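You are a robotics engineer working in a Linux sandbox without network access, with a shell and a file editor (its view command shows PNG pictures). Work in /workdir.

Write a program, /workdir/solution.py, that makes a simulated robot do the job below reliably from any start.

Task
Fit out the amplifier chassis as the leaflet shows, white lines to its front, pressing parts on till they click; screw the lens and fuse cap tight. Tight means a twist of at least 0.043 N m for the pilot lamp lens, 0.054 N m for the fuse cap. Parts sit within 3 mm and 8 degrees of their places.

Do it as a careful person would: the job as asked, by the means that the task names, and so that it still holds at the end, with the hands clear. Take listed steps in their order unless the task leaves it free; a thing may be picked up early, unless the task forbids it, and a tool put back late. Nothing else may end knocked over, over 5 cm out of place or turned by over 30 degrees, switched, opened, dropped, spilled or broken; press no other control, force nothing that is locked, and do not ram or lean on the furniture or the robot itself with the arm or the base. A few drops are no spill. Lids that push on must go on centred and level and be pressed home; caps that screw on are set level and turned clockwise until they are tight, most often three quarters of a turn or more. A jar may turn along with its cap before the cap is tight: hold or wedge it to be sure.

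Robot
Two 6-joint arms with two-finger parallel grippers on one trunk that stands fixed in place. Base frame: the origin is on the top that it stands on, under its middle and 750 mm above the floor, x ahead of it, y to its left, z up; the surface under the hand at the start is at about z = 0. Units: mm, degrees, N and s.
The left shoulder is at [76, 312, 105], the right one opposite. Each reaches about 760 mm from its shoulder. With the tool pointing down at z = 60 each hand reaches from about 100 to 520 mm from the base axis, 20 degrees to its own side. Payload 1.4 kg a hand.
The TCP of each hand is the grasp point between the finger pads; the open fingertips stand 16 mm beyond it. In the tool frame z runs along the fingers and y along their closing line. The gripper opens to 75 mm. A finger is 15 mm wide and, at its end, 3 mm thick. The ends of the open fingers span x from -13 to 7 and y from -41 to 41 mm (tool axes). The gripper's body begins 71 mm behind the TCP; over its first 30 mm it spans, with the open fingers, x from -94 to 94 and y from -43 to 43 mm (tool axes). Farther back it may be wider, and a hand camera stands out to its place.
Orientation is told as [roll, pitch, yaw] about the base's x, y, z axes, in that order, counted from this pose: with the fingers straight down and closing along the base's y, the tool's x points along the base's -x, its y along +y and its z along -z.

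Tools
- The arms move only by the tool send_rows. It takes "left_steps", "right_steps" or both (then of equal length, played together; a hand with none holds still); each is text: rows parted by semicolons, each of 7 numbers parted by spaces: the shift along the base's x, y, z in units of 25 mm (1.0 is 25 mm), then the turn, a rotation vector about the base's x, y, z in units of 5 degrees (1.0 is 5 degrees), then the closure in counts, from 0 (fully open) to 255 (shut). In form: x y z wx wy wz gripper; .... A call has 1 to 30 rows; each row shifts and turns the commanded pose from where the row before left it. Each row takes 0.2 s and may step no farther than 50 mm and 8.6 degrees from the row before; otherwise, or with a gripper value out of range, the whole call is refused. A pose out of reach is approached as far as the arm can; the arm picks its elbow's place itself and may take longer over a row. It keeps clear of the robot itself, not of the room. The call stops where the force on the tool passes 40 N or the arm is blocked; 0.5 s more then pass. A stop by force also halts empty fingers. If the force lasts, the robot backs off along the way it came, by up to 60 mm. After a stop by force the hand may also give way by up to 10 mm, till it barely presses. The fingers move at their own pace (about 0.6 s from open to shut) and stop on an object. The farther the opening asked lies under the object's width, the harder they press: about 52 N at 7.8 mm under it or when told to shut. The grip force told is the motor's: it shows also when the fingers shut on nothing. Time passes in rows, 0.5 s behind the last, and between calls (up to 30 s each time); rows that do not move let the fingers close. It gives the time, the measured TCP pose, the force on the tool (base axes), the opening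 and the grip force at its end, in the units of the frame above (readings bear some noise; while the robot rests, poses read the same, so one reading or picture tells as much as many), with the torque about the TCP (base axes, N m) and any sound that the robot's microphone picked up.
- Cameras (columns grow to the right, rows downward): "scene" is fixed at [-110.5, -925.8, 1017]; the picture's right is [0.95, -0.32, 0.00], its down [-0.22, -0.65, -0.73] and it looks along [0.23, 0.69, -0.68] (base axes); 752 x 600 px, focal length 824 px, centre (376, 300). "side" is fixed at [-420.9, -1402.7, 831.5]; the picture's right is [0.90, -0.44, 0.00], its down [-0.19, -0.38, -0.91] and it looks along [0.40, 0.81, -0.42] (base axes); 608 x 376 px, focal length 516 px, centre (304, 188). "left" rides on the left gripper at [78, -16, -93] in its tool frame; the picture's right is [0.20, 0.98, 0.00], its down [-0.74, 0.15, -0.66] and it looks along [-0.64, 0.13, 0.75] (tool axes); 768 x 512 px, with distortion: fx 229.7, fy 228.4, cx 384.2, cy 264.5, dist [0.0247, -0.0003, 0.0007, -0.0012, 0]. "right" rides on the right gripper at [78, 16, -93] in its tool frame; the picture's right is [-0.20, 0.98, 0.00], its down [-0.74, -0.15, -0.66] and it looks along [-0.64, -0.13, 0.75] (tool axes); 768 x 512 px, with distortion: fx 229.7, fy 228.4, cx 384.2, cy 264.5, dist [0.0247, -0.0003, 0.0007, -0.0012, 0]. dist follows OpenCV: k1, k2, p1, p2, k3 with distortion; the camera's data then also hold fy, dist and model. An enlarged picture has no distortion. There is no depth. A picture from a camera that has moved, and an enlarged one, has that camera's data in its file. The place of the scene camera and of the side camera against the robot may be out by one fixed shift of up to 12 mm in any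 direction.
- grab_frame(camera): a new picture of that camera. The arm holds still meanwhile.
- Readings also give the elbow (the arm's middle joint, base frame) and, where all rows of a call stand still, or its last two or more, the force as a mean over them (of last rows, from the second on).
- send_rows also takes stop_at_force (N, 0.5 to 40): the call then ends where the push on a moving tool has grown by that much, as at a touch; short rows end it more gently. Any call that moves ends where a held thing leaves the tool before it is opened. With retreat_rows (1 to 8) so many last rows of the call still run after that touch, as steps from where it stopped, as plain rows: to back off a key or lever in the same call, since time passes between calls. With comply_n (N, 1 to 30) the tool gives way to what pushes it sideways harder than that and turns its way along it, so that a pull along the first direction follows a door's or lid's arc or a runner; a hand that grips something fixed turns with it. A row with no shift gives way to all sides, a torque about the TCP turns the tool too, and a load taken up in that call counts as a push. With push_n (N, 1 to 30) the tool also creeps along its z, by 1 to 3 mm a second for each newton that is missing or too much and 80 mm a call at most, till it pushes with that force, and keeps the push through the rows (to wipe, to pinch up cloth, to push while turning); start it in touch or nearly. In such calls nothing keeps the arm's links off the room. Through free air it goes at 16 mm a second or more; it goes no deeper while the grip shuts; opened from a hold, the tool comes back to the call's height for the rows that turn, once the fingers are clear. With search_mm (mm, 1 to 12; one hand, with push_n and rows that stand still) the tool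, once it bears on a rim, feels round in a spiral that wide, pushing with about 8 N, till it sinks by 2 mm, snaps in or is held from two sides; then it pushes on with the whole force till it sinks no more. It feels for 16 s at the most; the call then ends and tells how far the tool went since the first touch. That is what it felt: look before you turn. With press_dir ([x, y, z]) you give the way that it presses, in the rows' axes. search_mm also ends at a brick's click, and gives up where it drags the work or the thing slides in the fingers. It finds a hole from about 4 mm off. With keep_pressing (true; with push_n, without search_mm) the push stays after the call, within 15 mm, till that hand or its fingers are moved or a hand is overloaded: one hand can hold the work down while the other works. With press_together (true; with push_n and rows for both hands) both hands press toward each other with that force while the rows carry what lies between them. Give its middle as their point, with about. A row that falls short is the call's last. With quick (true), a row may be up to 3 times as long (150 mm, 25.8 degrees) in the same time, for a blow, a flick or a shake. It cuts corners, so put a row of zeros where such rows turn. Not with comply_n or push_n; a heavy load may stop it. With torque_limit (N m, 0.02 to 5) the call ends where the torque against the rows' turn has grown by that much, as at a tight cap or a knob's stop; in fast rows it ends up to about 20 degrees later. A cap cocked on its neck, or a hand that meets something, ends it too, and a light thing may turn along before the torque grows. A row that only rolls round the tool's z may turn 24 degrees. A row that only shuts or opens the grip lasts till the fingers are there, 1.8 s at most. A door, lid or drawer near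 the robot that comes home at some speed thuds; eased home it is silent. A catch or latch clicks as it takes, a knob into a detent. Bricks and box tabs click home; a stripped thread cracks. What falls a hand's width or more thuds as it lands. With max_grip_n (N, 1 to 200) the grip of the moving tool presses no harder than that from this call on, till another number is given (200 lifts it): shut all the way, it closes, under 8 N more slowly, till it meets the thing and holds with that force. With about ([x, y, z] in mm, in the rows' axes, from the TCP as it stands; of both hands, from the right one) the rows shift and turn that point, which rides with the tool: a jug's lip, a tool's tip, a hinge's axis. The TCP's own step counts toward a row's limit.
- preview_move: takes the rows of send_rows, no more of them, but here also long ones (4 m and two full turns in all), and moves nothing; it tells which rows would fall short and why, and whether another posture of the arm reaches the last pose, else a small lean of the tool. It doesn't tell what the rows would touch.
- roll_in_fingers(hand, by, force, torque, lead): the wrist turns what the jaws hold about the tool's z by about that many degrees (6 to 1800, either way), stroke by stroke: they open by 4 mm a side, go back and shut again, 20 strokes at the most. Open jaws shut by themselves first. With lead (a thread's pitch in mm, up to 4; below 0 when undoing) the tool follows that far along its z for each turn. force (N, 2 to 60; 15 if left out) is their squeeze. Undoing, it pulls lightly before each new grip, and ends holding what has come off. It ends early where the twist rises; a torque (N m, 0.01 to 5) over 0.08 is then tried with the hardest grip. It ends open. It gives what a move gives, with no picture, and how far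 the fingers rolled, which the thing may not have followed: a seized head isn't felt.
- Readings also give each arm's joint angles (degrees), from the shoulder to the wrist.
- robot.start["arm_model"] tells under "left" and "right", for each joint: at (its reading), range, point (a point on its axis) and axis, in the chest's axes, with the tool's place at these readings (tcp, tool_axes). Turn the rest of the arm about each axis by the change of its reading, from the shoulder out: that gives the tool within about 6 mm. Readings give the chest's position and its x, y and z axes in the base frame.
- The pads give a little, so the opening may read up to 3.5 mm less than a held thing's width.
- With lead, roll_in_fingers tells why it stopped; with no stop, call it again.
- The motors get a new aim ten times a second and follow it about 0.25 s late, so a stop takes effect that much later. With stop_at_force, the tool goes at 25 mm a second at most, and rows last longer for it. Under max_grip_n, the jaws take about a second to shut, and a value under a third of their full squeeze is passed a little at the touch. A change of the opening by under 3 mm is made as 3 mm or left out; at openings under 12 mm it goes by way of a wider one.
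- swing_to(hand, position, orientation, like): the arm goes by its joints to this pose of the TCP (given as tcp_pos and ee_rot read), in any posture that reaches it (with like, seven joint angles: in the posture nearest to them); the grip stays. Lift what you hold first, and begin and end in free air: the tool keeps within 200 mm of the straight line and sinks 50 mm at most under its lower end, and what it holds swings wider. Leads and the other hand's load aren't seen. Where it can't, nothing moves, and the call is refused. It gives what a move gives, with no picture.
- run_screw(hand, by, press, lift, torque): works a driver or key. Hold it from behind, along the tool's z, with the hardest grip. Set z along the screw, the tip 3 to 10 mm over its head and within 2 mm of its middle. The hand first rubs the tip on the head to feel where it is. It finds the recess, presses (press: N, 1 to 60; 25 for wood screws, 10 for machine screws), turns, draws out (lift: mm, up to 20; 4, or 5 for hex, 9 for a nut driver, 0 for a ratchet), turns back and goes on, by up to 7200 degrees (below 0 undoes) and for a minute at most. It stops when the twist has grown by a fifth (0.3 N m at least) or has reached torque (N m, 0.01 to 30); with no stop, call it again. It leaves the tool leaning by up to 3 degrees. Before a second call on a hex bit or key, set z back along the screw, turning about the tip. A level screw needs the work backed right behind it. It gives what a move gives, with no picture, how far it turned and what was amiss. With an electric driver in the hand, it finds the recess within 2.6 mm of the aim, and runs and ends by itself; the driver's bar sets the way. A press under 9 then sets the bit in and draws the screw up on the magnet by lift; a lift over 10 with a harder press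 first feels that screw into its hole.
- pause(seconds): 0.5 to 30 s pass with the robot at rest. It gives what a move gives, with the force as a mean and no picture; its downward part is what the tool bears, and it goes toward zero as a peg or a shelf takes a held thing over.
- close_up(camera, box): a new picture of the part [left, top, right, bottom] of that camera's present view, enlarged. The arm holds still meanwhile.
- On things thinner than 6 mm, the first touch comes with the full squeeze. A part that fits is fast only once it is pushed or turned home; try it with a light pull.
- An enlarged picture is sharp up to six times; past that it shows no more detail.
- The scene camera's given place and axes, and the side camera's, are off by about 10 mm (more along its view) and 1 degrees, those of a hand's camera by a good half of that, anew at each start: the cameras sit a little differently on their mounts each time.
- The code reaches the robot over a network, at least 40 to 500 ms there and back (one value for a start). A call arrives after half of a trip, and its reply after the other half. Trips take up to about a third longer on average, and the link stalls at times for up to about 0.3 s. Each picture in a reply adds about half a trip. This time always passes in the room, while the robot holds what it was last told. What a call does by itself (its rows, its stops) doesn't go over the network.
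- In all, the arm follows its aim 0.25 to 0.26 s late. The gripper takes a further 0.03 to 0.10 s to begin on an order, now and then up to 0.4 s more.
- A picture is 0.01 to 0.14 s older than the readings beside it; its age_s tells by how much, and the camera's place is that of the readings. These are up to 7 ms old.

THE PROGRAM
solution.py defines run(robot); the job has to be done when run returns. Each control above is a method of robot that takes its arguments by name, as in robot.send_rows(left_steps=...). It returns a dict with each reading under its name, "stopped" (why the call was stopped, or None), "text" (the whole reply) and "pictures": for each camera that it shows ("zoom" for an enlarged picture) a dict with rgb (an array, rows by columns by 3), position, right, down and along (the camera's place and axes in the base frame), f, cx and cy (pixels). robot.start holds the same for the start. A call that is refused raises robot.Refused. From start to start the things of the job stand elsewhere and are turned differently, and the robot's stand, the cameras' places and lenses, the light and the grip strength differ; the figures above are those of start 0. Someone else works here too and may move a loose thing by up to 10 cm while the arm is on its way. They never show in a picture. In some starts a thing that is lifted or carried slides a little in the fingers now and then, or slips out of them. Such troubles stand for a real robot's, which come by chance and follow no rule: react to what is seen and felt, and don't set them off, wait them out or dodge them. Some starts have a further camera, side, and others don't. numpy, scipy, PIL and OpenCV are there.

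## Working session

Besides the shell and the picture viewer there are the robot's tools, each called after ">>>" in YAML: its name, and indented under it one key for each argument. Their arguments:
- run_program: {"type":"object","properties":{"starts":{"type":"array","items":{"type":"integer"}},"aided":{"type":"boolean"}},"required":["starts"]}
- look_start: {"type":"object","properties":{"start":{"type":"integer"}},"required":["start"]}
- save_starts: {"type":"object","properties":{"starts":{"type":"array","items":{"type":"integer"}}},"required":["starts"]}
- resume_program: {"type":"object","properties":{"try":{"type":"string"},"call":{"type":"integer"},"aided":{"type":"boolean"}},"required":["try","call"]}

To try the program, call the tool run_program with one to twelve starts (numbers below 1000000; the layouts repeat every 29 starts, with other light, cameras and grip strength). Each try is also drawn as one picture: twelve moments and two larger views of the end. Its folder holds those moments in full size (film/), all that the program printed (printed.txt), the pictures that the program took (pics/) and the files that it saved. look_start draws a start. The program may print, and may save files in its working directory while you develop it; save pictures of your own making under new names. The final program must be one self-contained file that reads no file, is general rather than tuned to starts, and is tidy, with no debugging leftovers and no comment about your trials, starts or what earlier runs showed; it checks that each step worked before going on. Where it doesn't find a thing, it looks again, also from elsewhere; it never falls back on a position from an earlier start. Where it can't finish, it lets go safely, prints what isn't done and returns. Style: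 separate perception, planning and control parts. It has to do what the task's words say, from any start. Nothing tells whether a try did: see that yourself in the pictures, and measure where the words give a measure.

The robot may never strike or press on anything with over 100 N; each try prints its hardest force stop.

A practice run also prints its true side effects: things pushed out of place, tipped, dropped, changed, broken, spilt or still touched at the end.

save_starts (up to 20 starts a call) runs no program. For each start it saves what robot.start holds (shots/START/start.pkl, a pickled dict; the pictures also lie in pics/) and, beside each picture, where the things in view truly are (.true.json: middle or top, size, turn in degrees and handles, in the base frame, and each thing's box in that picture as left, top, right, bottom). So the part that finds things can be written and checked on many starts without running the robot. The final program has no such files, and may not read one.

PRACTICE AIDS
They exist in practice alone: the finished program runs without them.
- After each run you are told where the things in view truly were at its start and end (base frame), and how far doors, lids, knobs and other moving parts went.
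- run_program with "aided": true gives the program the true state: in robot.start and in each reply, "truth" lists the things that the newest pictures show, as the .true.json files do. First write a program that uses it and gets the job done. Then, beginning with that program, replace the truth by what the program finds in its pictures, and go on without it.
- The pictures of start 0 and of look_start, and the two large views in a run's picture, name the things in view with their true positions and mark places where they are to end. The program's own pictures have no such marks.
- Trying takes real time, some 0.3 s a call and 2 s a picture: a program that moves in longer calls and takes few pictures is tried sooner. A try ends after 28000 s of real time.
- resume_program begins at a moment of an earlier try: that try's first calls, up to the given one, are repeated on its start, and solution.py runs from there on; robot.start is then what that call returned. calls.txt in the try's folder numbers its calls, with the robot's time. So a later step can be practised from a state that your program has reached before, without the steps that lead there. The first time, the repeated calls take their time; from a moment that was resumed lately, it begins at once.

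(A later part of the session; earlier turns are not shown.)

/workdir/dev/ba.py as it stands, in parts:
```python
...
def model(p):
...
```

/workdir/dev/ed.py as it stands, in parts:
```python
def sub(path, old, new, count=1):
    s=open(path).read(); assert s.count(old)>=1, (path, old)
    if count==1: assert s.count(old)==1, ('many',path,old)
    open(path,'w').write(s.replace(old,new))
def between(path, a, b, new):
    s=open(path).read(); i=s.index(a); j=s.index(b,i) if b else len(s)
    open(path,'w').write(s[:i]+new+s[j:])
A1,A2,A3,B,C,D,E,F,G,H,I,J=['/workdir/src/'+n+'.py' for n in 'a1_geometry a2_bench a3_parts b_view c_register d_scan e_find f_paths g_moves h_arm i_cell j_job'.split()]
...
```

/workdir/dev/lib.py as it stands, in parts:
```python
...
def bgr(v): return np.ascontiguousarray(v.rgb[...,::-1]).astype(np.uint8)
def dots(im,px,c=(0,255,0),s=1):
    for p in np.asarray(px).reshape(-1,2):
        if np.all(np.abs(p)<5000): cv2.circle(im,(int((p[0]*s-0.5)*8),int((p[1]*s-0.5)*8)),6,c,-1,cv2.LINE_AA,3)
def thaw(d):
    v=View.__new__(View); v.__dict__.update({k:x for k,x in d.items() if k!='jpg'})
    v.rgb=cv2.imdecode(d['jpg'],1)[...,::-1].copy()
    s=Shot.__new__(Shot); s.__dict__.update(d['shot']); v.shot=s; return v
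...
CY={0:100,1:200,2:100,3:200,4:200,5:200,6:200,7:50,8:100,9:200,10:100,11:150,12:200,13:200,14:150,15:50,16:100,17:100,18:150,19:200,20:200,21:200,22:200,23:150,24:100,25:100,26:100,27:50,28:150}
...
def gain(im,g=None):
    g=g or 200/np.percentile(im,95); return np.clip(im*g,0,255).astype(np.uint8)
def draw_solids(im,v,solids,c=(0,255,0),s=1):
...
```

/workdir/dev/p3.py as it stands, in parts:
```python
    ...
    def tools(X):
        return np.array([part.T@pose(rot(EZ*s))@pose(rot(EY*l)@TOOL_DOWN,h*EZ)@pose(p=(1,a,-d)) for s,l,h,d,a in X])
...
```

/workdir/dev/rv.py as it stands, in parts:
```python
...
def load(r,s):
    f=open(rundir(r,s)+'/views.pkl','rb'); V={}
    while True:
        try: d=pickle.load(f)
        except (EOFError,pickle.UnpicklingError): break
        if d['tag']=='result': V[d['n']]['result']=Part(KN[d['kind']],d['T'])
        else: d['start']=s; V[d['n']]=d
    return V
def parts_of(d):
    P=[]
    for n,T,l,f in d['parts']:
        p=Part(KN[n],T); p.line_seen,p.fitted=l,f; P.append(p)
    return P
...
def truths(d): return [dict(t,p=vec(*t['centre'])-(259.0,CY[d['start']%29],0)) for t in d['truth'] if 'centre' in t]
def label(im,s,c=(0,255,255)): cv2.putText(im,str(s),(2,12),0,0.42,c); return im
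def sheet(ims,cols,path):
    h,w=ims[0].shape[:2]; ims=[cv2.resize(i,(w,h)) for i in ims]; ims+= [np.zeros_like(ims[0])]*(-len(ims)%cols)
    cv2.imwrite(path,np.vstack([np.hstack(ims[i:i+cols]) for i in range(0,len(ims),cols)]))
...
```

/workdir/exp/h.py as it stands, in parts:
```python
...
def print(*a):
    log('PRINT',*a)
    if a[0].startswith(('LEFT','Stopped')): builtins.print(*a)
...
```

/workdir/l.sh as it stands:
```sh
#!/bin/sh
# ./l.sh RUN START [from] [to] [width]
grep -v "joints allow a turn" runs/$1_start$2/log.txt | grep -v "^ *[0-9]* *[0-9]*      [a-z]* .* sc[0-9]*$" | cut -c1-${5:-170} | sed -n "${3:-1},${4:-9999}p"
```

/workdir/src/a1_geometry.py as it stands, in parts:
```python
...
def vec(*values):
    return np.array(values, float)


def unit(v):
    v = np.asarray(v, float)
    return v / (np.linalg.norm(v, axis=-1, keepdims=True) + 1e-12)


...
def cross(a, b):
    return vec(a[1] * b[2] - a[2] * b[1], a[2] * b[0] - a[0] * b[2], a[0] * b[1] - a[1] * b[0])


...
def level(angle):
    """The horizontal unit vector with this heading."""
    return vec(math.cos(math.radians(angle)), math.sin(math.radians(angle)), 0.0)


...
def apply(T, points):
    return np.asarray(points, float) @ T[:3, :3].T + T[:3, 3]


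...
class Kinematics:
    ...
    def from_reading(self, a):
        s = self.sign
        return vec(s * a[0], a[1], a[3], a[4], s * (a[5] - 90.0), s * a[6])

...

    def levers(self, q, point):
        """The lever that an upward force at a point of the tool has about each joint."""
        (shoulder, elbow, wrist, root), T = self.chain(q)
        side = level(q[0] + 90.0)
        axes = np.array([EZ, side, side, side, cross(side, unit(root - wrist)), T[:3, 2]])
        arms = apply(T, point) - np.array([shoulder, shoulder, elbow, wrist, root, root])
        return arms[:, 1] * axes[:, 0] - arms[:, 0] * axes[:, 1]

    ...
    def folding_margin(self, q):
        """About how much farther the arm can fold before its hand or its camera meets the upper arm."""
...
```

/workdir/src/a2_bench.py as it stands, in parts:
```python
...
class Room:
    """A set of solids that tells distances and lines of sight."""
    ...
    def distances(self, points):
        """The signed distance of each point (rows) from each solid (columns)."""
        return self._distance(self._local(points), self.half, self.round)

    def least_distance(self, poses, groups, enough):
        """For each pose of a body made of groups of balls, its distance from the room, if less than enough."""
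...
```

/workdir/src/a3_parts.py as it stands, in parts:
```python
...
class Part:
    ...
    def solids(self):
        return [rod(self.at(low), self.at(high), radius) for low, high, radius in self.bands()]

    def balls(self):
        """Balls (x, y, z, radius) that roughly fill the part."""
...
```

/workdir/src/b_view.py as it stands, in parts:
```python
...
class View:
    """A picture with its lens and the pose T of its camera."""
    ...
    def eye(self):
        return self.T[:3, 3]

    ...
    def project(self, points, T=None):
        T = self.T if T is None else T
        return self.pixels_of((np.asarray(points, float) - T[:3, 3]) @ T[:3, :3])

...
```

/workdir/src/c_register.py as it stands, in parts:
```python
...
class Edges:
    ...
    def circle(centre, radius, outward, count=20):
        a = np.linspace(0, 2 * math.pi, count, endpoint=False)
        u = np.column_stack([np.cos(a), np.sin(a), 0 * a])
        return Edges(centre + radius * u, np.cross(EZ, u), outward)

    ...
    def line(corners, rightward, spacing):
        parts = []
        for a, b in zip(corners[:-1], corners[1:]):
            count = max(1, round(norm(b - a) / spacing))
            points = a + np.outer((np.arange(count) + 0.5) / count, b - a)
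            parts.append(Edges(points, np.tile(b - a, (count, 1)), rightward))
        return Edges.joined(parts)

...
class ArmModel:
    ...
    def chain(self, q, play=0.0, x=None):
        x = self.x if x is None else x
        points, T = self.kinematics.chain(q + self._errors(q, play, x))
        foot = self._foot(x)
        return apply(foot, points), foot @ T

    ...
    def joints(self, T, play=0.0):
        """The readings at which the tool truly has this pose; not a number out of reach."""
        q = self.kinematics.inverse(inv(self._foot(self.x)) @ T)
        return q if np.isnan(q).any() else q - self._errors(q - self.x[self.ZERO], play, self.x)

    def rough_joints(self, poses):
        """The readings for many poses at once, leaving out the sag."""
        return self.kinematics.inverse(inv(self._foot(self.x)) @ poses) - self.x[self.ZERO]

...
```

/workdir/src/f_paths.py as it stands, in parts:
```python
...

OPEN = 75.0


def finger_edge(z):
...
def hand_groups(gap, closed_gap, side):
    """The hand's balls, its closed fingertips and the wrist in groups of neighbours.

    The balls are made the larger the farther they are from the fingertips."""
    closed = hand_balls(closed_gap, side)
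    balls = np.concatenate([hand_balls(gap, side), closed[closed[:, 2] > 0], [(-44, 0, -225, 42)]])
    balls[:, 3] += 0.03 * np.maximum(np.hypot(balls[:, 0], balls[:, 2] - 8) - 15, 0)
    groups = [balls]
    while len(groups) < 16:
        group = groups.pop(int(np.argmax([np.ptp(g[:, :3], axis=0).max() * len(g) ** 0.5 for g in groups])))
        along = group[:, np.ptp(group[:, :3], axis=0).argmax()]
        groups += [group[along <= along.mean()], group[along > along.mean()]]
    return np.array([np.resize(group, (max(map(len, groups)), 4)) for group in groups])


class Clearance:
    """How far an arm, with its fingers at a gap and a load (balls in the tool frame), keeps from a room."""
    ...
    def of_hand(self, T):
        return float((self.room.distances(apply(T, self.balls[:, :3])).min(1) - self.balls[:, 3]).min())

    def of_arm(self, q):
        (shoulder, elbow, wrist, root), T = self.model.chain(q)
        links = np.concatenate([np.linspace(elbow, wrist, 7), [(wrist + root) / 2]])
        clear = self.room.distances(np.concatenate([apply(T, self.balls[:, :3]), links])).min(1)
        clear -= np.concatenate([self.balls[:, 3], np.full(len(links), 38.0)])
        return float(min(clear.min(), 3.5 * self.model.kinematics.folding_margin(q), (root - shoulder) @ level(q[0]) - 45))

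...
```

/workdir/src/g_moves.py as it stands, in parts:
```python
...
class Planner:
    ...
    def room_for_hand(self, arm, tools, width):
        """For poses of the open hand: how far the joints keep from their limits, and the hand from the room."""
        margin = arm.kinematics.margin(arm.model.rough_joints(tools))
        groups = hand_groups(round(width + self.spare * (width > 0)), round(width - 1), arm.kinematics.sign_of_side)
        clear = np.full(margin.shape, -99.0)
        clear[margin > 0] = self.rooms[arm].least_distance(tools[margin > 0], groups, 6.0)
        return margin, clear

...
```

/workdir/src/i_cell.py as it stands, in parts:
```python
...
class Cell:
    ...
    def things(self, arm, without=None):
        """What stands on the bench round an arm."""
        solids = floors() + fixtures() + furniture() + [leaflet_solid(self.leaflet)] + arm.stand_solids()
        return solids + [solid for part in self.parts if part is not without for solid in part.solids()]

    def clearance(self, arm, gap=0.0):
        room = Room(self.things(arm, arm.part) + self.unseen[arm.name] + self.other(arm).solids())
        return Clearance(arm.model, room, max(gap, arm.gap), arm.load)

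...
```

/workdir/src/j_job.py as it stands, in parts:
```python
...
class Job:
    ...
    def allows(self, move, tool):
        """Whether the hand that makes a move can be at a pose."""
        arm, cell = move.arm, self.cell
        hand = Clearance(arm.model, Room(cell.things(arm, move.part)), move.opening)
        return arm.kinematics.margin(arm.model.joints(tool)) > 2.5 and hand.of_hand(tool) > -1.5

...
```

```bash
cd /workdir; grep -n "class Shot" -A12 src/c_register.py; grep -n "class ArmModel" -A75 src/c_register.py; cat dev/fake.py | head -30
```

```text
197:class Shot:
198-    """What is known of a hand picture: the joints, and the lens's pose on the tool as told."""
199-
200-    def __init__(self, joints, play, lens):
201-        self.joints, self.play, self.lens = joints, play, lens
202-        self.T = self.weight = None
203-
204-
205-class ArmModel:
206-    """Takes joint readings to the true poses of the tool and its camera in the bench frame."""
207-
208-    ZERO, SAG, PLAY, FOOT, MOUNT = slice(0, 6), slice(6, 12), 12, slice(13, 19), slice(19, 25)
209-    SPREAD = vec(2, 2, 2, 2.5, 2.5, 4, 0.01, 0.15, 0.2, 0.5, 0.8, 0.8, 0.15, 40, 100, 5, 0.8, 0.8, 3, 4, 4, 4, 0.6, 0.6, 0.6)
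205:class ArmModel:
206-    """Takes joint readings to the true poses of the tool and its camera in the bench frame."""
207-
208-    ZERO, SAG, PLAY, FOOT, MOUNT = slice(0, 6), slice(6, 12), 12, slice(13, 19), slice(19, 25)
209-    SPREAD = vec(2, 2, 2, 2.5, 2.5, 4, 0.01, 0.15, 0.2, 0.5, 0.8, 0.8, 0.15, 40, 100, 5, 0.8, 0.8, 3, 4, 4, 4, 0.6, 0.6, 0.6)
210-    SCATTER = np.diag(vec(0.3, 0.3, 0.3, 0.08, 0.08, 0.08) ** 2)
211-
212-    def __init__(self, kinematics, bench):
213-        self.kinematics, self.bench = kinematics, bench
214-        self.x, self.covariance = np.zeros(len(self.SPREAD)), np.diag(self.SPREAD ** 2)
215-        self.prior, self.pull = np.diag(self.SPREAD ** -2.0), np.zeros(len(self.SPREAD))
216-        self.shots, self.tips = [], []
217-
218-    def _foot(self, x):
219-        base = self.kinematics.base
220-        return pose(rot(x[self.FOOT][3:]), base - self.bench + x[self.FOOT][:3]) @ pose(p=-base)
221-
222-    def _mount(self, x):
223-        return nudged(pose(p=CAMERA_AT), x[self.MOUNT]) @ pose(p=-CAMERA_AT)
224-
225-    def _errors(self, q, play, x):
226-        errors = x[self.ZERO] + x[self.SAG] * self.kinematics.loads(q)
227-        errors[0] -= x[self.PLAY] * play
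228-        return errors
229-
230-    def chain(self, q, play=0.0, x=None):
231-        x = self.x if x is None else x
232-        points, T = self.kinematics.chain(q + self._errors(q, play, x))
233-        foot = self._foot(x)
234-        return apply(foot, points), foot @ T
235-
236-    def tool(self, q, play=0.0):
237-        return self.chain(q, play)[1]
238-
239-    def joints(self, T, play=0.0):
240-        """The readings at which the tool truly has this pose; not a number out of reach."""
241-        q = self.kinematics.inverse(inv(self._foot(self.x)) @ T)
242-        return q if np.isnan(q).any() else q - self._errors(q - self.x[self.ZERO], play, self.x)
243-
244-    def rough_joints(self, poses):
245-        """The readings for many poses at once, leaving out the sag."""
246-        return self.kinematics.inverse(inv(self._foot(self.x)) @ poses) - self.x[self.ZERO]
247-
248-    def on_bench(self, point):
249-        """A point of the robot's base frame in the bench frame."""
250-        return apply(self._foot(self.x), point)
251-
252-    def lens(self, shot):
253-        """The true pose of a picture's lens in the tool frame."""
254-        return self._mount(self.x) @ shot.lens
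255-
256-    def camera(self, shot, x=None):
257-        x = self.x if x is None else x
258-        return self.chain(shot.joints, shot.play, x)[1] @ self._mount(x) @ shot.lens
259-
260-    def doubt(self, shot):
261-        """The covariance of the camera's pose as it is reckoned from the joints."""
262-        T = self.camera(shot)
263-        J = np.array([nudge_between(T, self.camera(shot, self.x + 0.01 * e)) for e in np.eye(len(self.x))]).T / 0.01
264-        return J @ self.covariance @ J.T + self.SCATTER
265-
266-    def learn_view(self, shot, T, information):
267-        shot.T = T
268-        shot.weight = np.linalg.cholesky(np.linalg.inv(np.linalg.inv(information + 1e-4 * np.eye(6)) + self.SCATTER)).T
269-        if len(self.shots) >= 6:
270-            self._fold(self.shots.pop(0))
271-        self.shots.append(shot)
272-        self._fit()
273-
274-    def learn_tips(self, lens, directions, points):
275-        """Takes the directions, in the lens's axes, in which these points of the tool were seen."""
276-        self.tips = [(lens, d, p) for d, p in zip(directions, points)]
277-        self._fit()
278-
279-    def _misfit(self, x, shots, tips):
280-        parts = [s.weight @ nudge_between(s.T, self.camera(s, x)) for s in shots]
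import sys
ARGS=sys.argv[1:]; sys.argv=['x']
exec(open('/workdir/dev/p1.py').read().split("if __name__")[0])
import traceback
class Fake:
    class Refused(Exception): pass
    def __init__(s,st):
        s.start=st; s.t=0; s.calls=0; s.pics=0
        s.cmd={n:pose_from_reading(st[n+'_tcp_pos'],st[n+'_ee_rot']) for n in('left','right')}; s.at=dict(s.cmd); s.gap={n:75.0 for n in s.cmd}; s.turn=0; s.worst=(99,''); s.snapped=set()
    def reply(s,stopped=None,text=''):
        r={'stopped':stopped,'text':text}; s.calls+=1
        for n,T in s.at.items():
            r[n+'_tcp_pos']=T[:3,3]; r[n+'_ee_rot']=Rotation.from_matrix(T[:3,:3]@TOOL_DOWN.T).as_euler('xyz',degrees=True); r[n+'_finger_gap']=s.gap[n]; r[n+'_joint angles']=[0]*7
        return r
    def pause(s,seconds): s.t+=seconds; return s.reply()
    def send_rows(s,left_steps=None,right_steps=None,torque_limit=None,max_grip_n=None):
        n='left' if left_steps else 'right'; arm=next(a for a in s.job.cell.arms if a.name==n); text=''; s.t+=0.6
        rows=[vec(*r.split()) for r in (left_steps or right_steps).split(';')]; assert len(rows)<=30
        for r in rows:
            if not np.isfinite(r).all(): raise ValueError('nan row')
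            if norm(r[:3])>2 or norm(r[3:6])*5>8.6: print('   REFUSED',r); raise s.Refused('row too long')
        for r in rows:
            s.t+=0.2; C=s.cmd[n]=pose(rot(r[3:6]*5)@s.cmd[n][:3,:3],s.cmd[n][:3,3]+25*r[:3]); q=arm.kinematics.inverse(C)
            if np.isnan(q).any(): print('   NAN pose',n,C[:3,3],arm.q); continue
            want=75*(1-r[6]/255)
            if want>s.gap[n] or r[6]<255: s.gap[n]=want
            elif not arm.part: s.gap[n]=s.move.gap if s.move else 0
            pressing=False
            if arm.part:
                seat=s.job.seats[0]
```

```bash
cd /workdir; cat > dev/t70.py <<'E'
exec(open('/workdir/dev/rv.py').read())
import pickle
for s,n in((189,32),(189,63),(191,21)):
    d=load(29,s)[n]; q=d['shot']['joints']
    st=pickle.load(open(f'/workdir/shots/{s%29}/start.pkl','rb')); K=Kinematics(st['arm_model'][d['arm']],st['chest position'])
    pts,T=K.chain(q); off=vec(259,CY[s%29],0)
    print(s,n,d['arm'],q,'fold',K.folding_margin(q),'tool',d['tool'][:3,3],'\n',pts-off,'\n',d['tool'][:3,:3].round(2).T.tolist(), 'cam',d['T'][:3,3])
E
python dev/t70.py; ls runs/029_start189/pics | wc -l; ls runs/029_start189/film
```

```text
189 32 left [116.44  22.78 128.07  63.89  74.78 -51.32] fold 15.92251198268221 tool [-135.27  517.24  103.  ] 
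 [[-207.9   267.91  104.8 ]
 [-253.4   359.42  348.22]
 [-329.86  513.2   163.47]
 [-311.09  475.44  102.66]] 
 [[0.22, 0.05, 0.97], [0.25, -0.97, -0.01], [0.94, 0.25, -0.23]] cam [-211.21  520.44  192.92]
189 63 right [ 38.64  -0.06 132.05  60.2   32.96 -74.09] fold 14.600775933311809 tool [  20.76 -327.63   64.38] 
 [[-183.38 -337.51  104.8 ]
 [-183.6  -337.69  368.8 ]
 [ -10.02 -198.91  249.47]
 [ -22.23 -208.67  177.14]] 
 [[0.34, -0.77, 0.54], [-0.91, -0.4, -0.01], [0.22, -0.49, -0.84]] cam [  17.34 -347.84  181.86]
191 21 left [ 6.08 18.45 98.12 69.    3.06 94.79] fold 42.200716144732525 tool [127.28 268.93  62.64] 
 [[-179.11  202.12  105.  ]
 [ -96.05  210.96  355.44]
 [ 148.53  236.99  299.52]
 [ 141.4   236.23  225.87]] 
 [[-0.01, 1.0, -0.05], [1.0, 0.01, -0.06], [-0.06, -0.05, -1.0]] cam [107.17 352.65 145.34]
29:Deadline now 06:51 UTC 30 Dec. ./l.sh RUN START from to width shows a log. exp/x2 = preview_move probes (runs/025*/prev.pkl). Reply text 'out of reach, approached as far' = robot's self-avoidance
618
00_0s.png
01_68s.png
02_116s.png
03_193s.png
04_312s.png
05_437s.png
06_672s.png
07_877s.png
08_1079s.png
09_1339s.png
10_1570s.png
11_1857s.png
```

```bash
cd /workdir; python - <<'E'
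import cv2,numpy as np
a=cv2.imread('runs/029_start189/film/04_312s.png'); b=cv2.imread('runs/029_start191/film/03_188s.png') 
import glob
print(a.shape, sorted(glob.glob('runs/029_start191/film/*')))
f=sorted(glob.glob('runs/029_start191/film/*'))
b=cv2.imread(f[3])
cv2.imwrite('v/a.png',np.hstack([a,b]))
E
```

```text
(400, 640, 3) ['runs/029_start191/film/00_0s.png', 'runs/029_start191/film/01_43s.png', 'runs/029_start191/film/02_117s.png', 'runs/029_start191/film/03_176s.png', 'runs/029_start191/film/04_289s.png', 'runs/029_start191/film/05_402s.png', 'runs/029_start191/film/06_630s.png', 'runs/029_start191/film/07_869s.png', 'runs/029_start191/film/08_1074s.png', 'runs/029_start191/film/09_1261s.png', 'runs/029_start191/film/10_1569s.png', 'runs/029_start191/film/11_1819s.png'][ WARN:0@0.014] global loadsave.cpp:275 findDecoder imread_('runs/029_start191/film/03_188s.png'): can't open/read file: check file path/integrity
```

View /workdir/v/a.png

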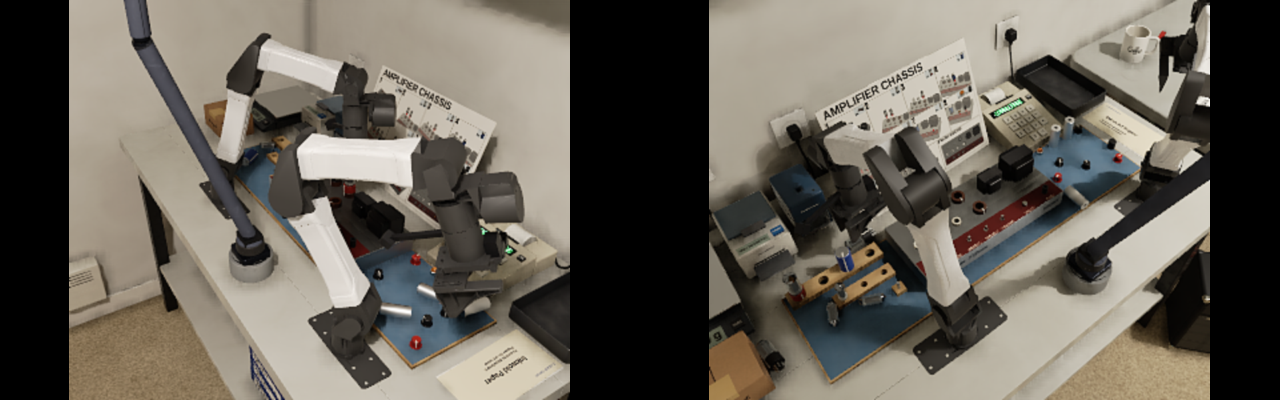

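```bash
cd /workdir; cat > dev/t71.py <<'E'
exec(open('/workdir/dev/rv.py').read())
import pickle
ims=[]
for s in (0,3,15,17,7,22):
    st=pickle.load(open(f'/workdir/shots/{s}/start.pkl','rb'))
    v=View(st['pictures']['scene']); im=cv2.resize(gain(bgr(v)),None,fx=4,fy=4,interpolation=cv2.INTER_CUBIC)
    for name in ('right',):
        K=Kinematics(st['arm_model'][name],st['chest position']); q=K.from_reading(st[name+'_joint angles'])
        (sh,el,wr,ro),T=K.chain(q); side=level(q[0]+90); out=-cross(side,unit(ro-wr))
        P=lambda p: tuple((v.project(np.array([p]))[0]*4).astype(int).tolist())
        for a,b in((sh,el),(el,wr),(wr,ro),(ro,ro+T[:3,2]*166),(ro,ro+out*100)): cv2.line(im,P(a),P(b),(0,255,0),1)
        for k in range(0,101,20): cv2.circle(im,P(ro+out*k),3,(0,255,255),-1)
        for k in (35,95):
            ring=[P(ro+out*k+30*(side*np.cos(a)+unit(ro-wr)*np.sin(a))) for a in np.linspace(0,6.3,30)]; cv2.polylines(im,[np.array(ring)],False,(255,0,255),1)
        c=P(ro); im=cv2.copyMakeBorder(im,400,400,400,400,0)
        ims.append(im[c[1]+400-280:c[1]+400+280,c[0]+400-280:c[0]+400+280])
sheet(ims,3,'v/a.png')
E
python dev/t71.py
```

```text
(no output)
```

View /workdir/v/a.png

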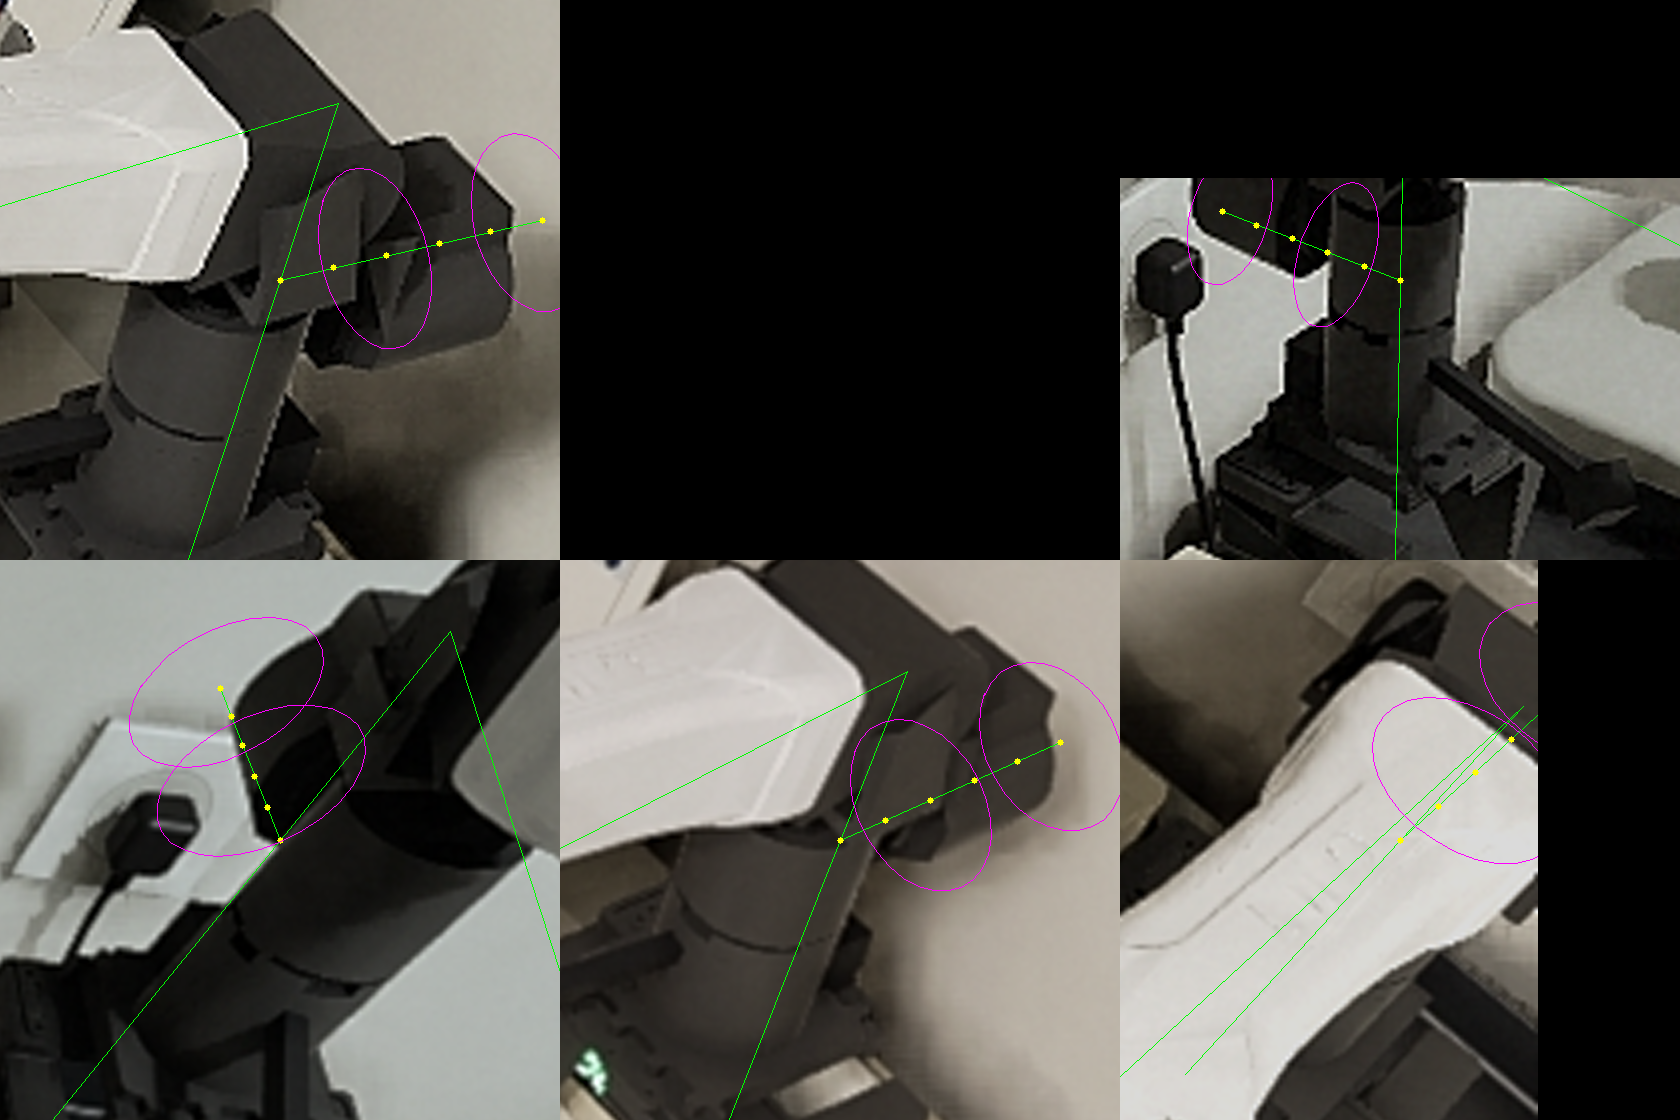

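```bash
cd /workdir; cat dev/ed.py; cat > /tmp/e.py <<'E'
exec(open('/workdir/dev/ed.py').read())
sub(A1,'''    def levers(self, q, point):''','''    def wrist_points(self, q):
        """For one posture or many: points in the tool frame along the wrist and along the motor that stands out from it."""
        yaw, roll = np.moveaxis(np.radians(q[..., 4:]), -1, 0)
        out = np.stack([-np.cos(roll), np.sin(roll), 0 * roll], -1)
        back = -self.WRIST * np.stack([np.sin(yaw) * np.sin(roll), np.sin(yaw) * np.cos(roll), np.cos(yaw)], -1)
        return np.stack([38 * out, 72 * out, back / 2, back], -2) - self.HAND

    def levers(self, q, point):''')
sub(F,'OPEN = 75.0\n','OPEN = 75.0\nLINK_RADIUS = 41.0\n')
sub(F,'''    """The hand's balls, its closed fingertips and the wrist in groups of neighbours.''','''    """The hand's balls and its closed fingertips in groups of neighbours.''')
sub(F,', closed[closed[:, 2] > 0], [(-44, 0, -225, 42)]])',', closed[closed[:, 2] > 0]])')
between(F,'''        links = np.concatenate([np.linspace(elbow''','''        return float(min(clear.min()''','''        links = np.concatenate([np.linspace(elbow, wrist, 6, endpoint=False), apply(T, self.model.kinematics.wrist_points(q))])
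        clear = self.room.distances(np.concatenate([apply(T, self.balls[:, :3]), links])).min(1)
        clear -= np.concatenate([self.balls[:, 3], np.full(len(links), LINK_RADIUS)])
''')
between(G_,'''        margin = arm.kinematics.margin(arm.model.rough_joints(tools))
        groups''','''        return margin, clear''','''        joints, room = arm.model.rough_joints(tools), self.rooms[arm]
        margin = arm.kinematics.margin(joints)
        groups = hand_groups(round(width + self.spare * (width > 0)), round(width - 1), arm.kinematics.sign_of_side)
        clear = np.full(margin.shape, -99.0)
        clear[margin > 0] = room.least_distance(tools[margin > 0], groups, 6.0)
        T, points = tools[clear > -3], arm.kinematics.wrist_points(joints[clear > -3])
        wrist = room.distances((points @ T[:, :3, :3].transpose(0, 2, 1) + T[:, None, :3, 3]).reshape(-1, 3)).min(1).reshape(-1, 4)
        clear[clear > -3] = np.minimum(clear[clear > -3], wrist.min(1) - LINK_RADIUS - 6)
''') if 'G_' in globals() else between(G,'''        margin = arm.kinematics.margin(arm.model.rough_joints(tools))
        groups''','''        return margin, clear''','''        joints, room = arm.model.rough_joints(tools), self.rooms[arm]
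        margin = arm.kinematics.margin(joints)
        groups = hand_groups(round(width + self.spare * (width > 0)), round(width - 1), arm.kinematics.sign_of_side)
        clear = np.full(margin.shape, -99.0)
        clear[margin > 0] = room.least_distance(tools[margin > 0], groups, 6.0)
        T, points = tools[clear > -3], arm.kinematics.wrist_points(joints[clear > -3])
        wrist = room.distances((points @ T[:, :3, :3].transpose(0, 2, 1) + T[:, None, :3, 3]).reshape(-1, 3)).min(1).reshape(-1, 4)
        clear[clear > -3] = np.minimum(clear[clear > -3], wrist.min(1) - LINK_RADIUS - 6)
''')
sub(J,'''        hand = Clearance(arm.model, Room(cell.things(arm, move.part)), move.opening)
        return arm.kinematics.margin(arm.model.joints(tool)) > 2.5 and hand.of_hand(tool) > -1.5''','''        clearance, q = Clearance(arm.model, Room(cell.things(arm, move.part)), move.opening), arm.model.joints(tool)
        return arm.kinematics.margin(q) > 2.5 and clearance.of_arm(q) > -1.5''')
E
python /tmp/e.py; sed -n '/def room_for_hand/,/def _strain/p' src/g_moves.py; sed -n '/def of_arm/,/def travel/p' src/f_paths.py
```

```text
def sub(path, old, new, count=1):
    s=open(path).read(); assert s.count(old)>=1, (path, old)
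    if count==1: assert s.count(old)==1, ('many',path,old)
    open(path,'w').write(s.replace(old,new))
def between(path, a, b, new):
    s=open(path).read(); i=s.index(a); j=s.index(b,i) if b else len(s)
    open(path,'w').write(s[:i]+new+s[j:])
A1,A2,A3,B,C,D,E,F,G,H,I,J=['/workdir/src/'+n+'.py' for n in 'a1_geometry a2_bench a3_parts b_view c_register d_scan e_find f_paths g_moves h_arm i_cell j_job'.split()]
HH='/workdir/exp/h.py'
    def room_for_hand(self, arm, tools, width):
        """For poses of the open hand: how far the joints keep from their limits, and the hand from the room."""
        joints, room = arm.model.rough_joints(tools), self.rooms[arm]
        margin = arm.kinematics.margin(joints)
        groups = hand_groups(round(width + self.spare * (width > 0)), round(width - 1), arm.kinematics.sign_of_side)
        clear = np.full(margin.shape, -99.0)
        clear[margin > 0] = room.least_distance(tools[margin > 0], groups, 6.0)
        T, points = tools[clear > -3], arm.kinematics.wrist_points(joints[clear > -3])
        wrist = room.distances((points @ T[:, :3, :3].transpose(0, 2, 1) + T[:, None, :3, 3]).reshape(-1, 3)).min(1).reshape(-1, 4)
        clear[clear > -3] = np.minimum(clear[clear > -3], wrist.min(1) - LINK_RADIUS - 6)
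        return margin, clear

    def _strain(self, arm, tools, width, among):
    def of_arm(self, q):
        (shoulder, elbow, wrist, root), T = self.model.chain(q)
        links = np.concatenate([np.linspace(elbow, wrist, 6, endpoint=False), apply(T, self.model.kinematics.wrist_points(q))])
        clear = self.room.distances(np.concatenate([apply(T, self.balls[:, :3]), links])).min(1)
        clear -= np.concatenate([self.balls[:, 3], np.full(len(links), LINK_RADIUS)])
        return float(min(clear.min(), 3.5 * self.model.kinematics.folding_margin(q), (root - shoulder) @ level(q[0]) - 45))

    def travel(self, a, b):
```

```bash
cd /workdir; for s in 174 191 180; do echo == $s; ./l.sh 029 $s 1 9999 190 | grep -B5 -A3 "met something"; done
```

```text
== 174
 548   932   touch_down None
 550   934   release foot[-36. -245.6 8.6] t0.1 F[0.9 -0.1 0.1] Mz0.00 gap25.0 g52 aim[1.1 0.5 -0.6] moved [-0.5 0.1 -1.6]
 551   936  TAKE left SEAT c7.4 [-36.1 -245.5 40.1] t0 lean12 h44 gap26 tool12>12 to [-3. 113. 59.5] t0
 555   947   again #77 cam0.4 True moved 0.6 like 0.77 shield [ -36.3 -246. 40.3] t0.0 | err [ 0.7 -1. -0.7] t0
 558   952     close_in False 2 [2.4 0. 3.3] tcp[-37.6 -241.2 48.7] F[0.6 -0.8 -0.2] Mz-0.02 gap37.8 g0 aim[0.4 -1.6 3.7]
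 558   952 PRINT shield: the fingers met something on their way to the shield
 559   955    get_clear left [-3.6 10.9 55.9]
 560   957    get_clear right [-0.1 -0. 0.1]
 560   957  TAKE left SEAT c9.0 [-36.3 -246. 40.3] t0 lean12 h51 gap26 tool12>12 to [-3. 113. 59.5] t0
== 191
 520   958   touch_down None
 522   960   release foot[71.5 -322.4 22.5] t90.3 F[-0.6 -0.4 0. ] Mz0.01 gap24.8 g60 aim[-0.7 -0.3 -0.4] moved [-0.5 -0.1 -0.7]
 523   962  TAKE right park c23.2 [55.7 -349.7 22.3] t90 lean57 h52 gap26 tool33>57 to [-170. -20. 0.] t0
 526   969   again #73 cam0.2 True moved 0.9 like 1.45 shield [ 55.1 -349.6 21.7] t90.0 | err [ 0.1 -0.6 0.7] t90
 529   974     close_in False 2 [-2.7 4.4 -9.4] tcp[45.1 -376.1 37.8] F[-6.2 -8.8 21.6] Mz0.15 gap37.9 g1 aim[-0.2 8.6 -6.4]
 529   974 PRINT shield: the fingers met something on their way to the shield
 530   976    get_clear left [0.9 0.5 0.5]
 531   978    get_clear right [-1.9 13.6 18.5]
 531   978  TAKE right park c25.6 [55.1 -349.6 21.7] t90 lean40 h56 gap26 tool50>40 to [-65. -230. 9.] t0
== 180
 847  1557 SEAT shaft 3 black knob cpu 119 mem 329 real 3653
 847  1557  TAKE left SEAT c17.4 [27.5 -343.7 18.6] t0 lean12 h26 gap19 tool12>12 to [-59. 69. 61.] t0
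 848  1562    get_clear left [-0.8 -3.4 14.7]
 851  1568   again #102 unplaced cam0.0 True moved 1.6 like 0.79 black kno [ 28. -344.9 17.6] t0.0 l-132 | err [ 1. -0.9 -0.4] t0 dl-0
 854  1572     close_in False 2 [2. 0.3 3.6] tcp[24.2 -342.6 29.9] F[1.1 -1.7 1.2] Mz-0.04 gap35.8 g0 aim[0.6 -0.9 4. ]
 854  1572 PRINT black knob: the fingers met something on their way to the black knob
 855  1575    get_clear left [-4.5 2.7 36.4]
 856  1576    get_clear right [-0.1 0.5 0.1]
 856  1576  TAKE left SEAT c23.4 [28. -344.9 17.6] t0 lean12 h26 gap19 tool12>12 to [-59. 69. 61.] t0
```

```bash
cd /workdir; grep -A32 "SURVEY right" runs/029_start191/log.txt | cut -c1-170 | head -24; ./l.sh 029 191 1 9999 170 | grep -A22 "SEAT fuse holder fuse cap"; cat > dev/t72.py <<'E'
exec(open('/workdir/dev/rv.py').read())
r,s=int(sys.argv[1]),int(sys.argv[2]); V=load(r,s); ims=[]
for n in map(int,sys.argv[3:]):
    d=V[n]; v=thaw(d); im=gain(bgr(v))
    for p in parts_of(d): draw_solids(im,v,p.solids(),(0,255,0))
    if 'result' in d: draw_solids(im,v,d['result'].solids(),(255,0,255))
    for t in truths(d): dots(im,v.project(t['p'][None]),(0,0,255)); px=v.project(t['p'][None])[0]; cv2.putText(im,t['name'][:8],(int(np.clip(px[0],-99,2000)),int(np.clip(px[1],-99,2000))),0,0.35,(0,255,255))
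    ims.append(label(im,f'{s} #{n} eye {v.eye.round()}'))
sheet(ims,min(2,len(ims)),'v/a.png')
E
python dev/t72.py 29 191 73 14 15 16
```

```text
  79   135 SURVEY right [-0. 0. -0. -4.6 -0.8 -2.4] leaflet [178.6 5.3 4.5] missing {'fuse cap': 1} cpu 36 mem 312 real 292
  79   135      shield [ -97.5 -236.9 21.4] t90.0 | err [0.5 0.1 0.4] t90 sc207
  79   135      red knob [ -19.7 -252. 19.4] t0.0 l107 | err [0.3 0. 1.4] t0 dl1 sc133
  79   135      black kno [ 17.1 -294.9 19.3] t0.0 l146 | err [0.1 0.1 1.3] t0 dl1 sc122
  79   135      black kno [ 76.5 -429.9 18.8] t0.0 l1 sc122
  79   135      black kno [ -33.7 -342.9 19. ] t0.0 l-25 | err [0.3 0.1 1. ] t0 dl1 sc117
  79   135      red knob [ -68.9 -428.1 18.7] t0.0 l-100 sc114
  79   135      shield [ 80.2 -334.8 42. ] t0.0 | err [0.2 0.2 1. ] t0 sc91
  79   135      pilot lam [ 80.8 -284.2 17.2] t0.0 | err [ 0.8 -0.2 0.2] t0 sc81
  79   135      shield [ 80.4 -386.6 40.7] t0.0 | err [ 0.4 0.4 -0.3] t0 sc71
  79   135  SEARCH fuse cap [-5. -362.5 0. ]
  88   144  searched True ['fuse cap [-126. -418.7 17.9] t90.0']
  88   144 SEAT first power socket power tube cpu 37 mem 312 real 307
  88   144  TAKE left ROLL c-14.1 [111.3 248.4 16.2] t93 lean93 h40 gap0 tool0>0 to [125.5 209.8 18.1] t93
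  92   152   again #19 cam0.2 True moved 1.1 like 0.95 power tub [111.8 248.6 15.1] t92.8 l179 | err [0.8 0.6 0.1] t93
  94   156     glide 1 tcp[113.6 252. 56.2] F[0. 0.1 1.5] Mz0.03 gap0.0 g45 aim[-1.7 0.1 -0.1]
  95   158     glide 1 tcp[111.8 251.4 48.5] F[0.8 -0.5 0. ] Mz0.00 gap0.0 g45 aim[-0.1 0.5 -0.3]
  96   163     glide 5 tcp[140.5 250. 39.5] F[-1.1 -0.1 0.5] Mz0.01 gap0.0 g45 aim[0.3 1.7 1.2]
  97   165     glide 1 tcp[139.4 249.6 50. ] F[0.7 -0.7 0.2] Mz0.03 gap0.0 g45 aim[1.3 2. 5.2]
  99   165   again #20 cam0.6 True moved 0.7 like 1.05 power tub [125.3 248.6 16. ] t92.8 l167 | err [0.3 0.6 1. ] t93
  99   165  TAKE left park c41.4 [125.3 248.6 16. ] t93 lean90 h55 gap28 tool4>0 to [-99.2 418.3 25. ] t90
 103   178   again #21 cam0.1 True moved 2.1 like 0.57 power tub [125.2 246.7 15.2] t92.8 l-179? | err [ 0.2 -1.3 0.2] t93
 105   182    > the left forearm leant on something, up to 7 N
 106   183    > the left forearm leant on something, up to 9 N
 729  1344 SEAT fuse holder fuse cap cpu 109 mem 312 real 3102
 729  1344  SEARCH fuse cap [-126. -418.7 17.9]
 732  1354  searched True ['fuse cap [ -24.5 -451.7 21.6] t0.0 | err [ 0.5 0.3 -0.4] t0']
 732  1354 PRINT fuse cap: no way is found to take a fuse cap
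 733  1357    get_clear left [-1.2 0.7 -0.2]
 734  1359    get_clear right [-0. 0. 0.]
 734  1359  TAKE right SEAT c6.1 [-24.5 -451.7 21.6] t0 lean0 h28 gap21 tool0>0 to [-59. -160. 70.5] t0
 737  1365   again #92 cam0.5 True moved 0.7 like 0.84 fuse cap [ -24.8 -452.3 21.5] t0.0 | err [ 0.2 -0.3 -0.5] t0
 741  1372   grip moved [0.2 -0.2 -0.2] foot[-24.8 -452.3 9. ] t0.0 F[1.5 -0.4 0.6] Mz0.04 gap19.9 g28 aim[-0.2 0.1 0.8]
 742  1374   taken foot[-26. -452.3 30.2] t0.1 F[-0.8 1.3 -0.6] Mz-0.04 gap19.9 g28 aim[1.3 0.1 3.8]
 742  1374   sweep (56, -180)
 746  1384   inhand #93 cam0.3  by [-1.4 1.8 0.4] like 1.03 fuse cap [ -59.1 -159.5 111.1] t0.5 | err [-1.1 0.5 -0.9] t1
 749  1389     glide 1 foot[-59.3 -160.8 78.8] t0.3 F[0. 0.5 5.5] Mz0.01 gap19.9 g28 aim[0.4 0.9 -6.8]
 750  1396     rub 1.5 foot[-59.5 -159.7 74.6] t0.5 F[0.4 -0.4 2.5] Mz0.04 gap19.9 g28 aim[-3.8 -2.1 -4.6]
 750  1396   slip_past True
 750  1396   sweep (4, -232)
 752  1409   twist 228 got 228 False foot[-60. -160.9 73.4] t0.3 F[0.5 -1.4 4.6] Mz0.00 gap19.9 g28 aim[0.6 1.1 -3.8]
 754  1412   release foot[-59.6 -161.5 73.6] t0.3 F[0.1 -0.5 0.4] Mz-0.02 gap19.9 g28 aim[0.6 1.3 0. ] moved [-0.3 0.3 0. ]
 758  1422     settle 1.9/0.2 > 1.3/0.1 in 2
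 759  1423   grip moved [0.5 0.7 1.2] foot[-59. -160. 73.7] t0.0 F[0.7 0.8 0.6] Mz0.00 gap19.9 g29 aim[0.3 0. -0.5]
 761  1434   twist 234 got 234 False foot[-58.5 -160.2 72.1] t0.2 F[0.1 -0.1 4. ] Mz0.02 gap19.9 g28 aim[0.3 1.5 -4. ]
 763  1436   release foot[-58.5 -160.6 72.3] t0.2 F[-0.4 0.4 0.1] Mz-0.01 gap19.9 g29 aim[0.7 1.5 -0.1] moved [-0.1 0.1 -0.3]
 767  1446   grip moved [0.6 -0.1 -0.1] foot[-59. -160. 72.7] t0.0 F[-0.1 -0.1 2. ] Mz0.00 gap19.9 g28 aim[-0.5 -0. 0. ]
```

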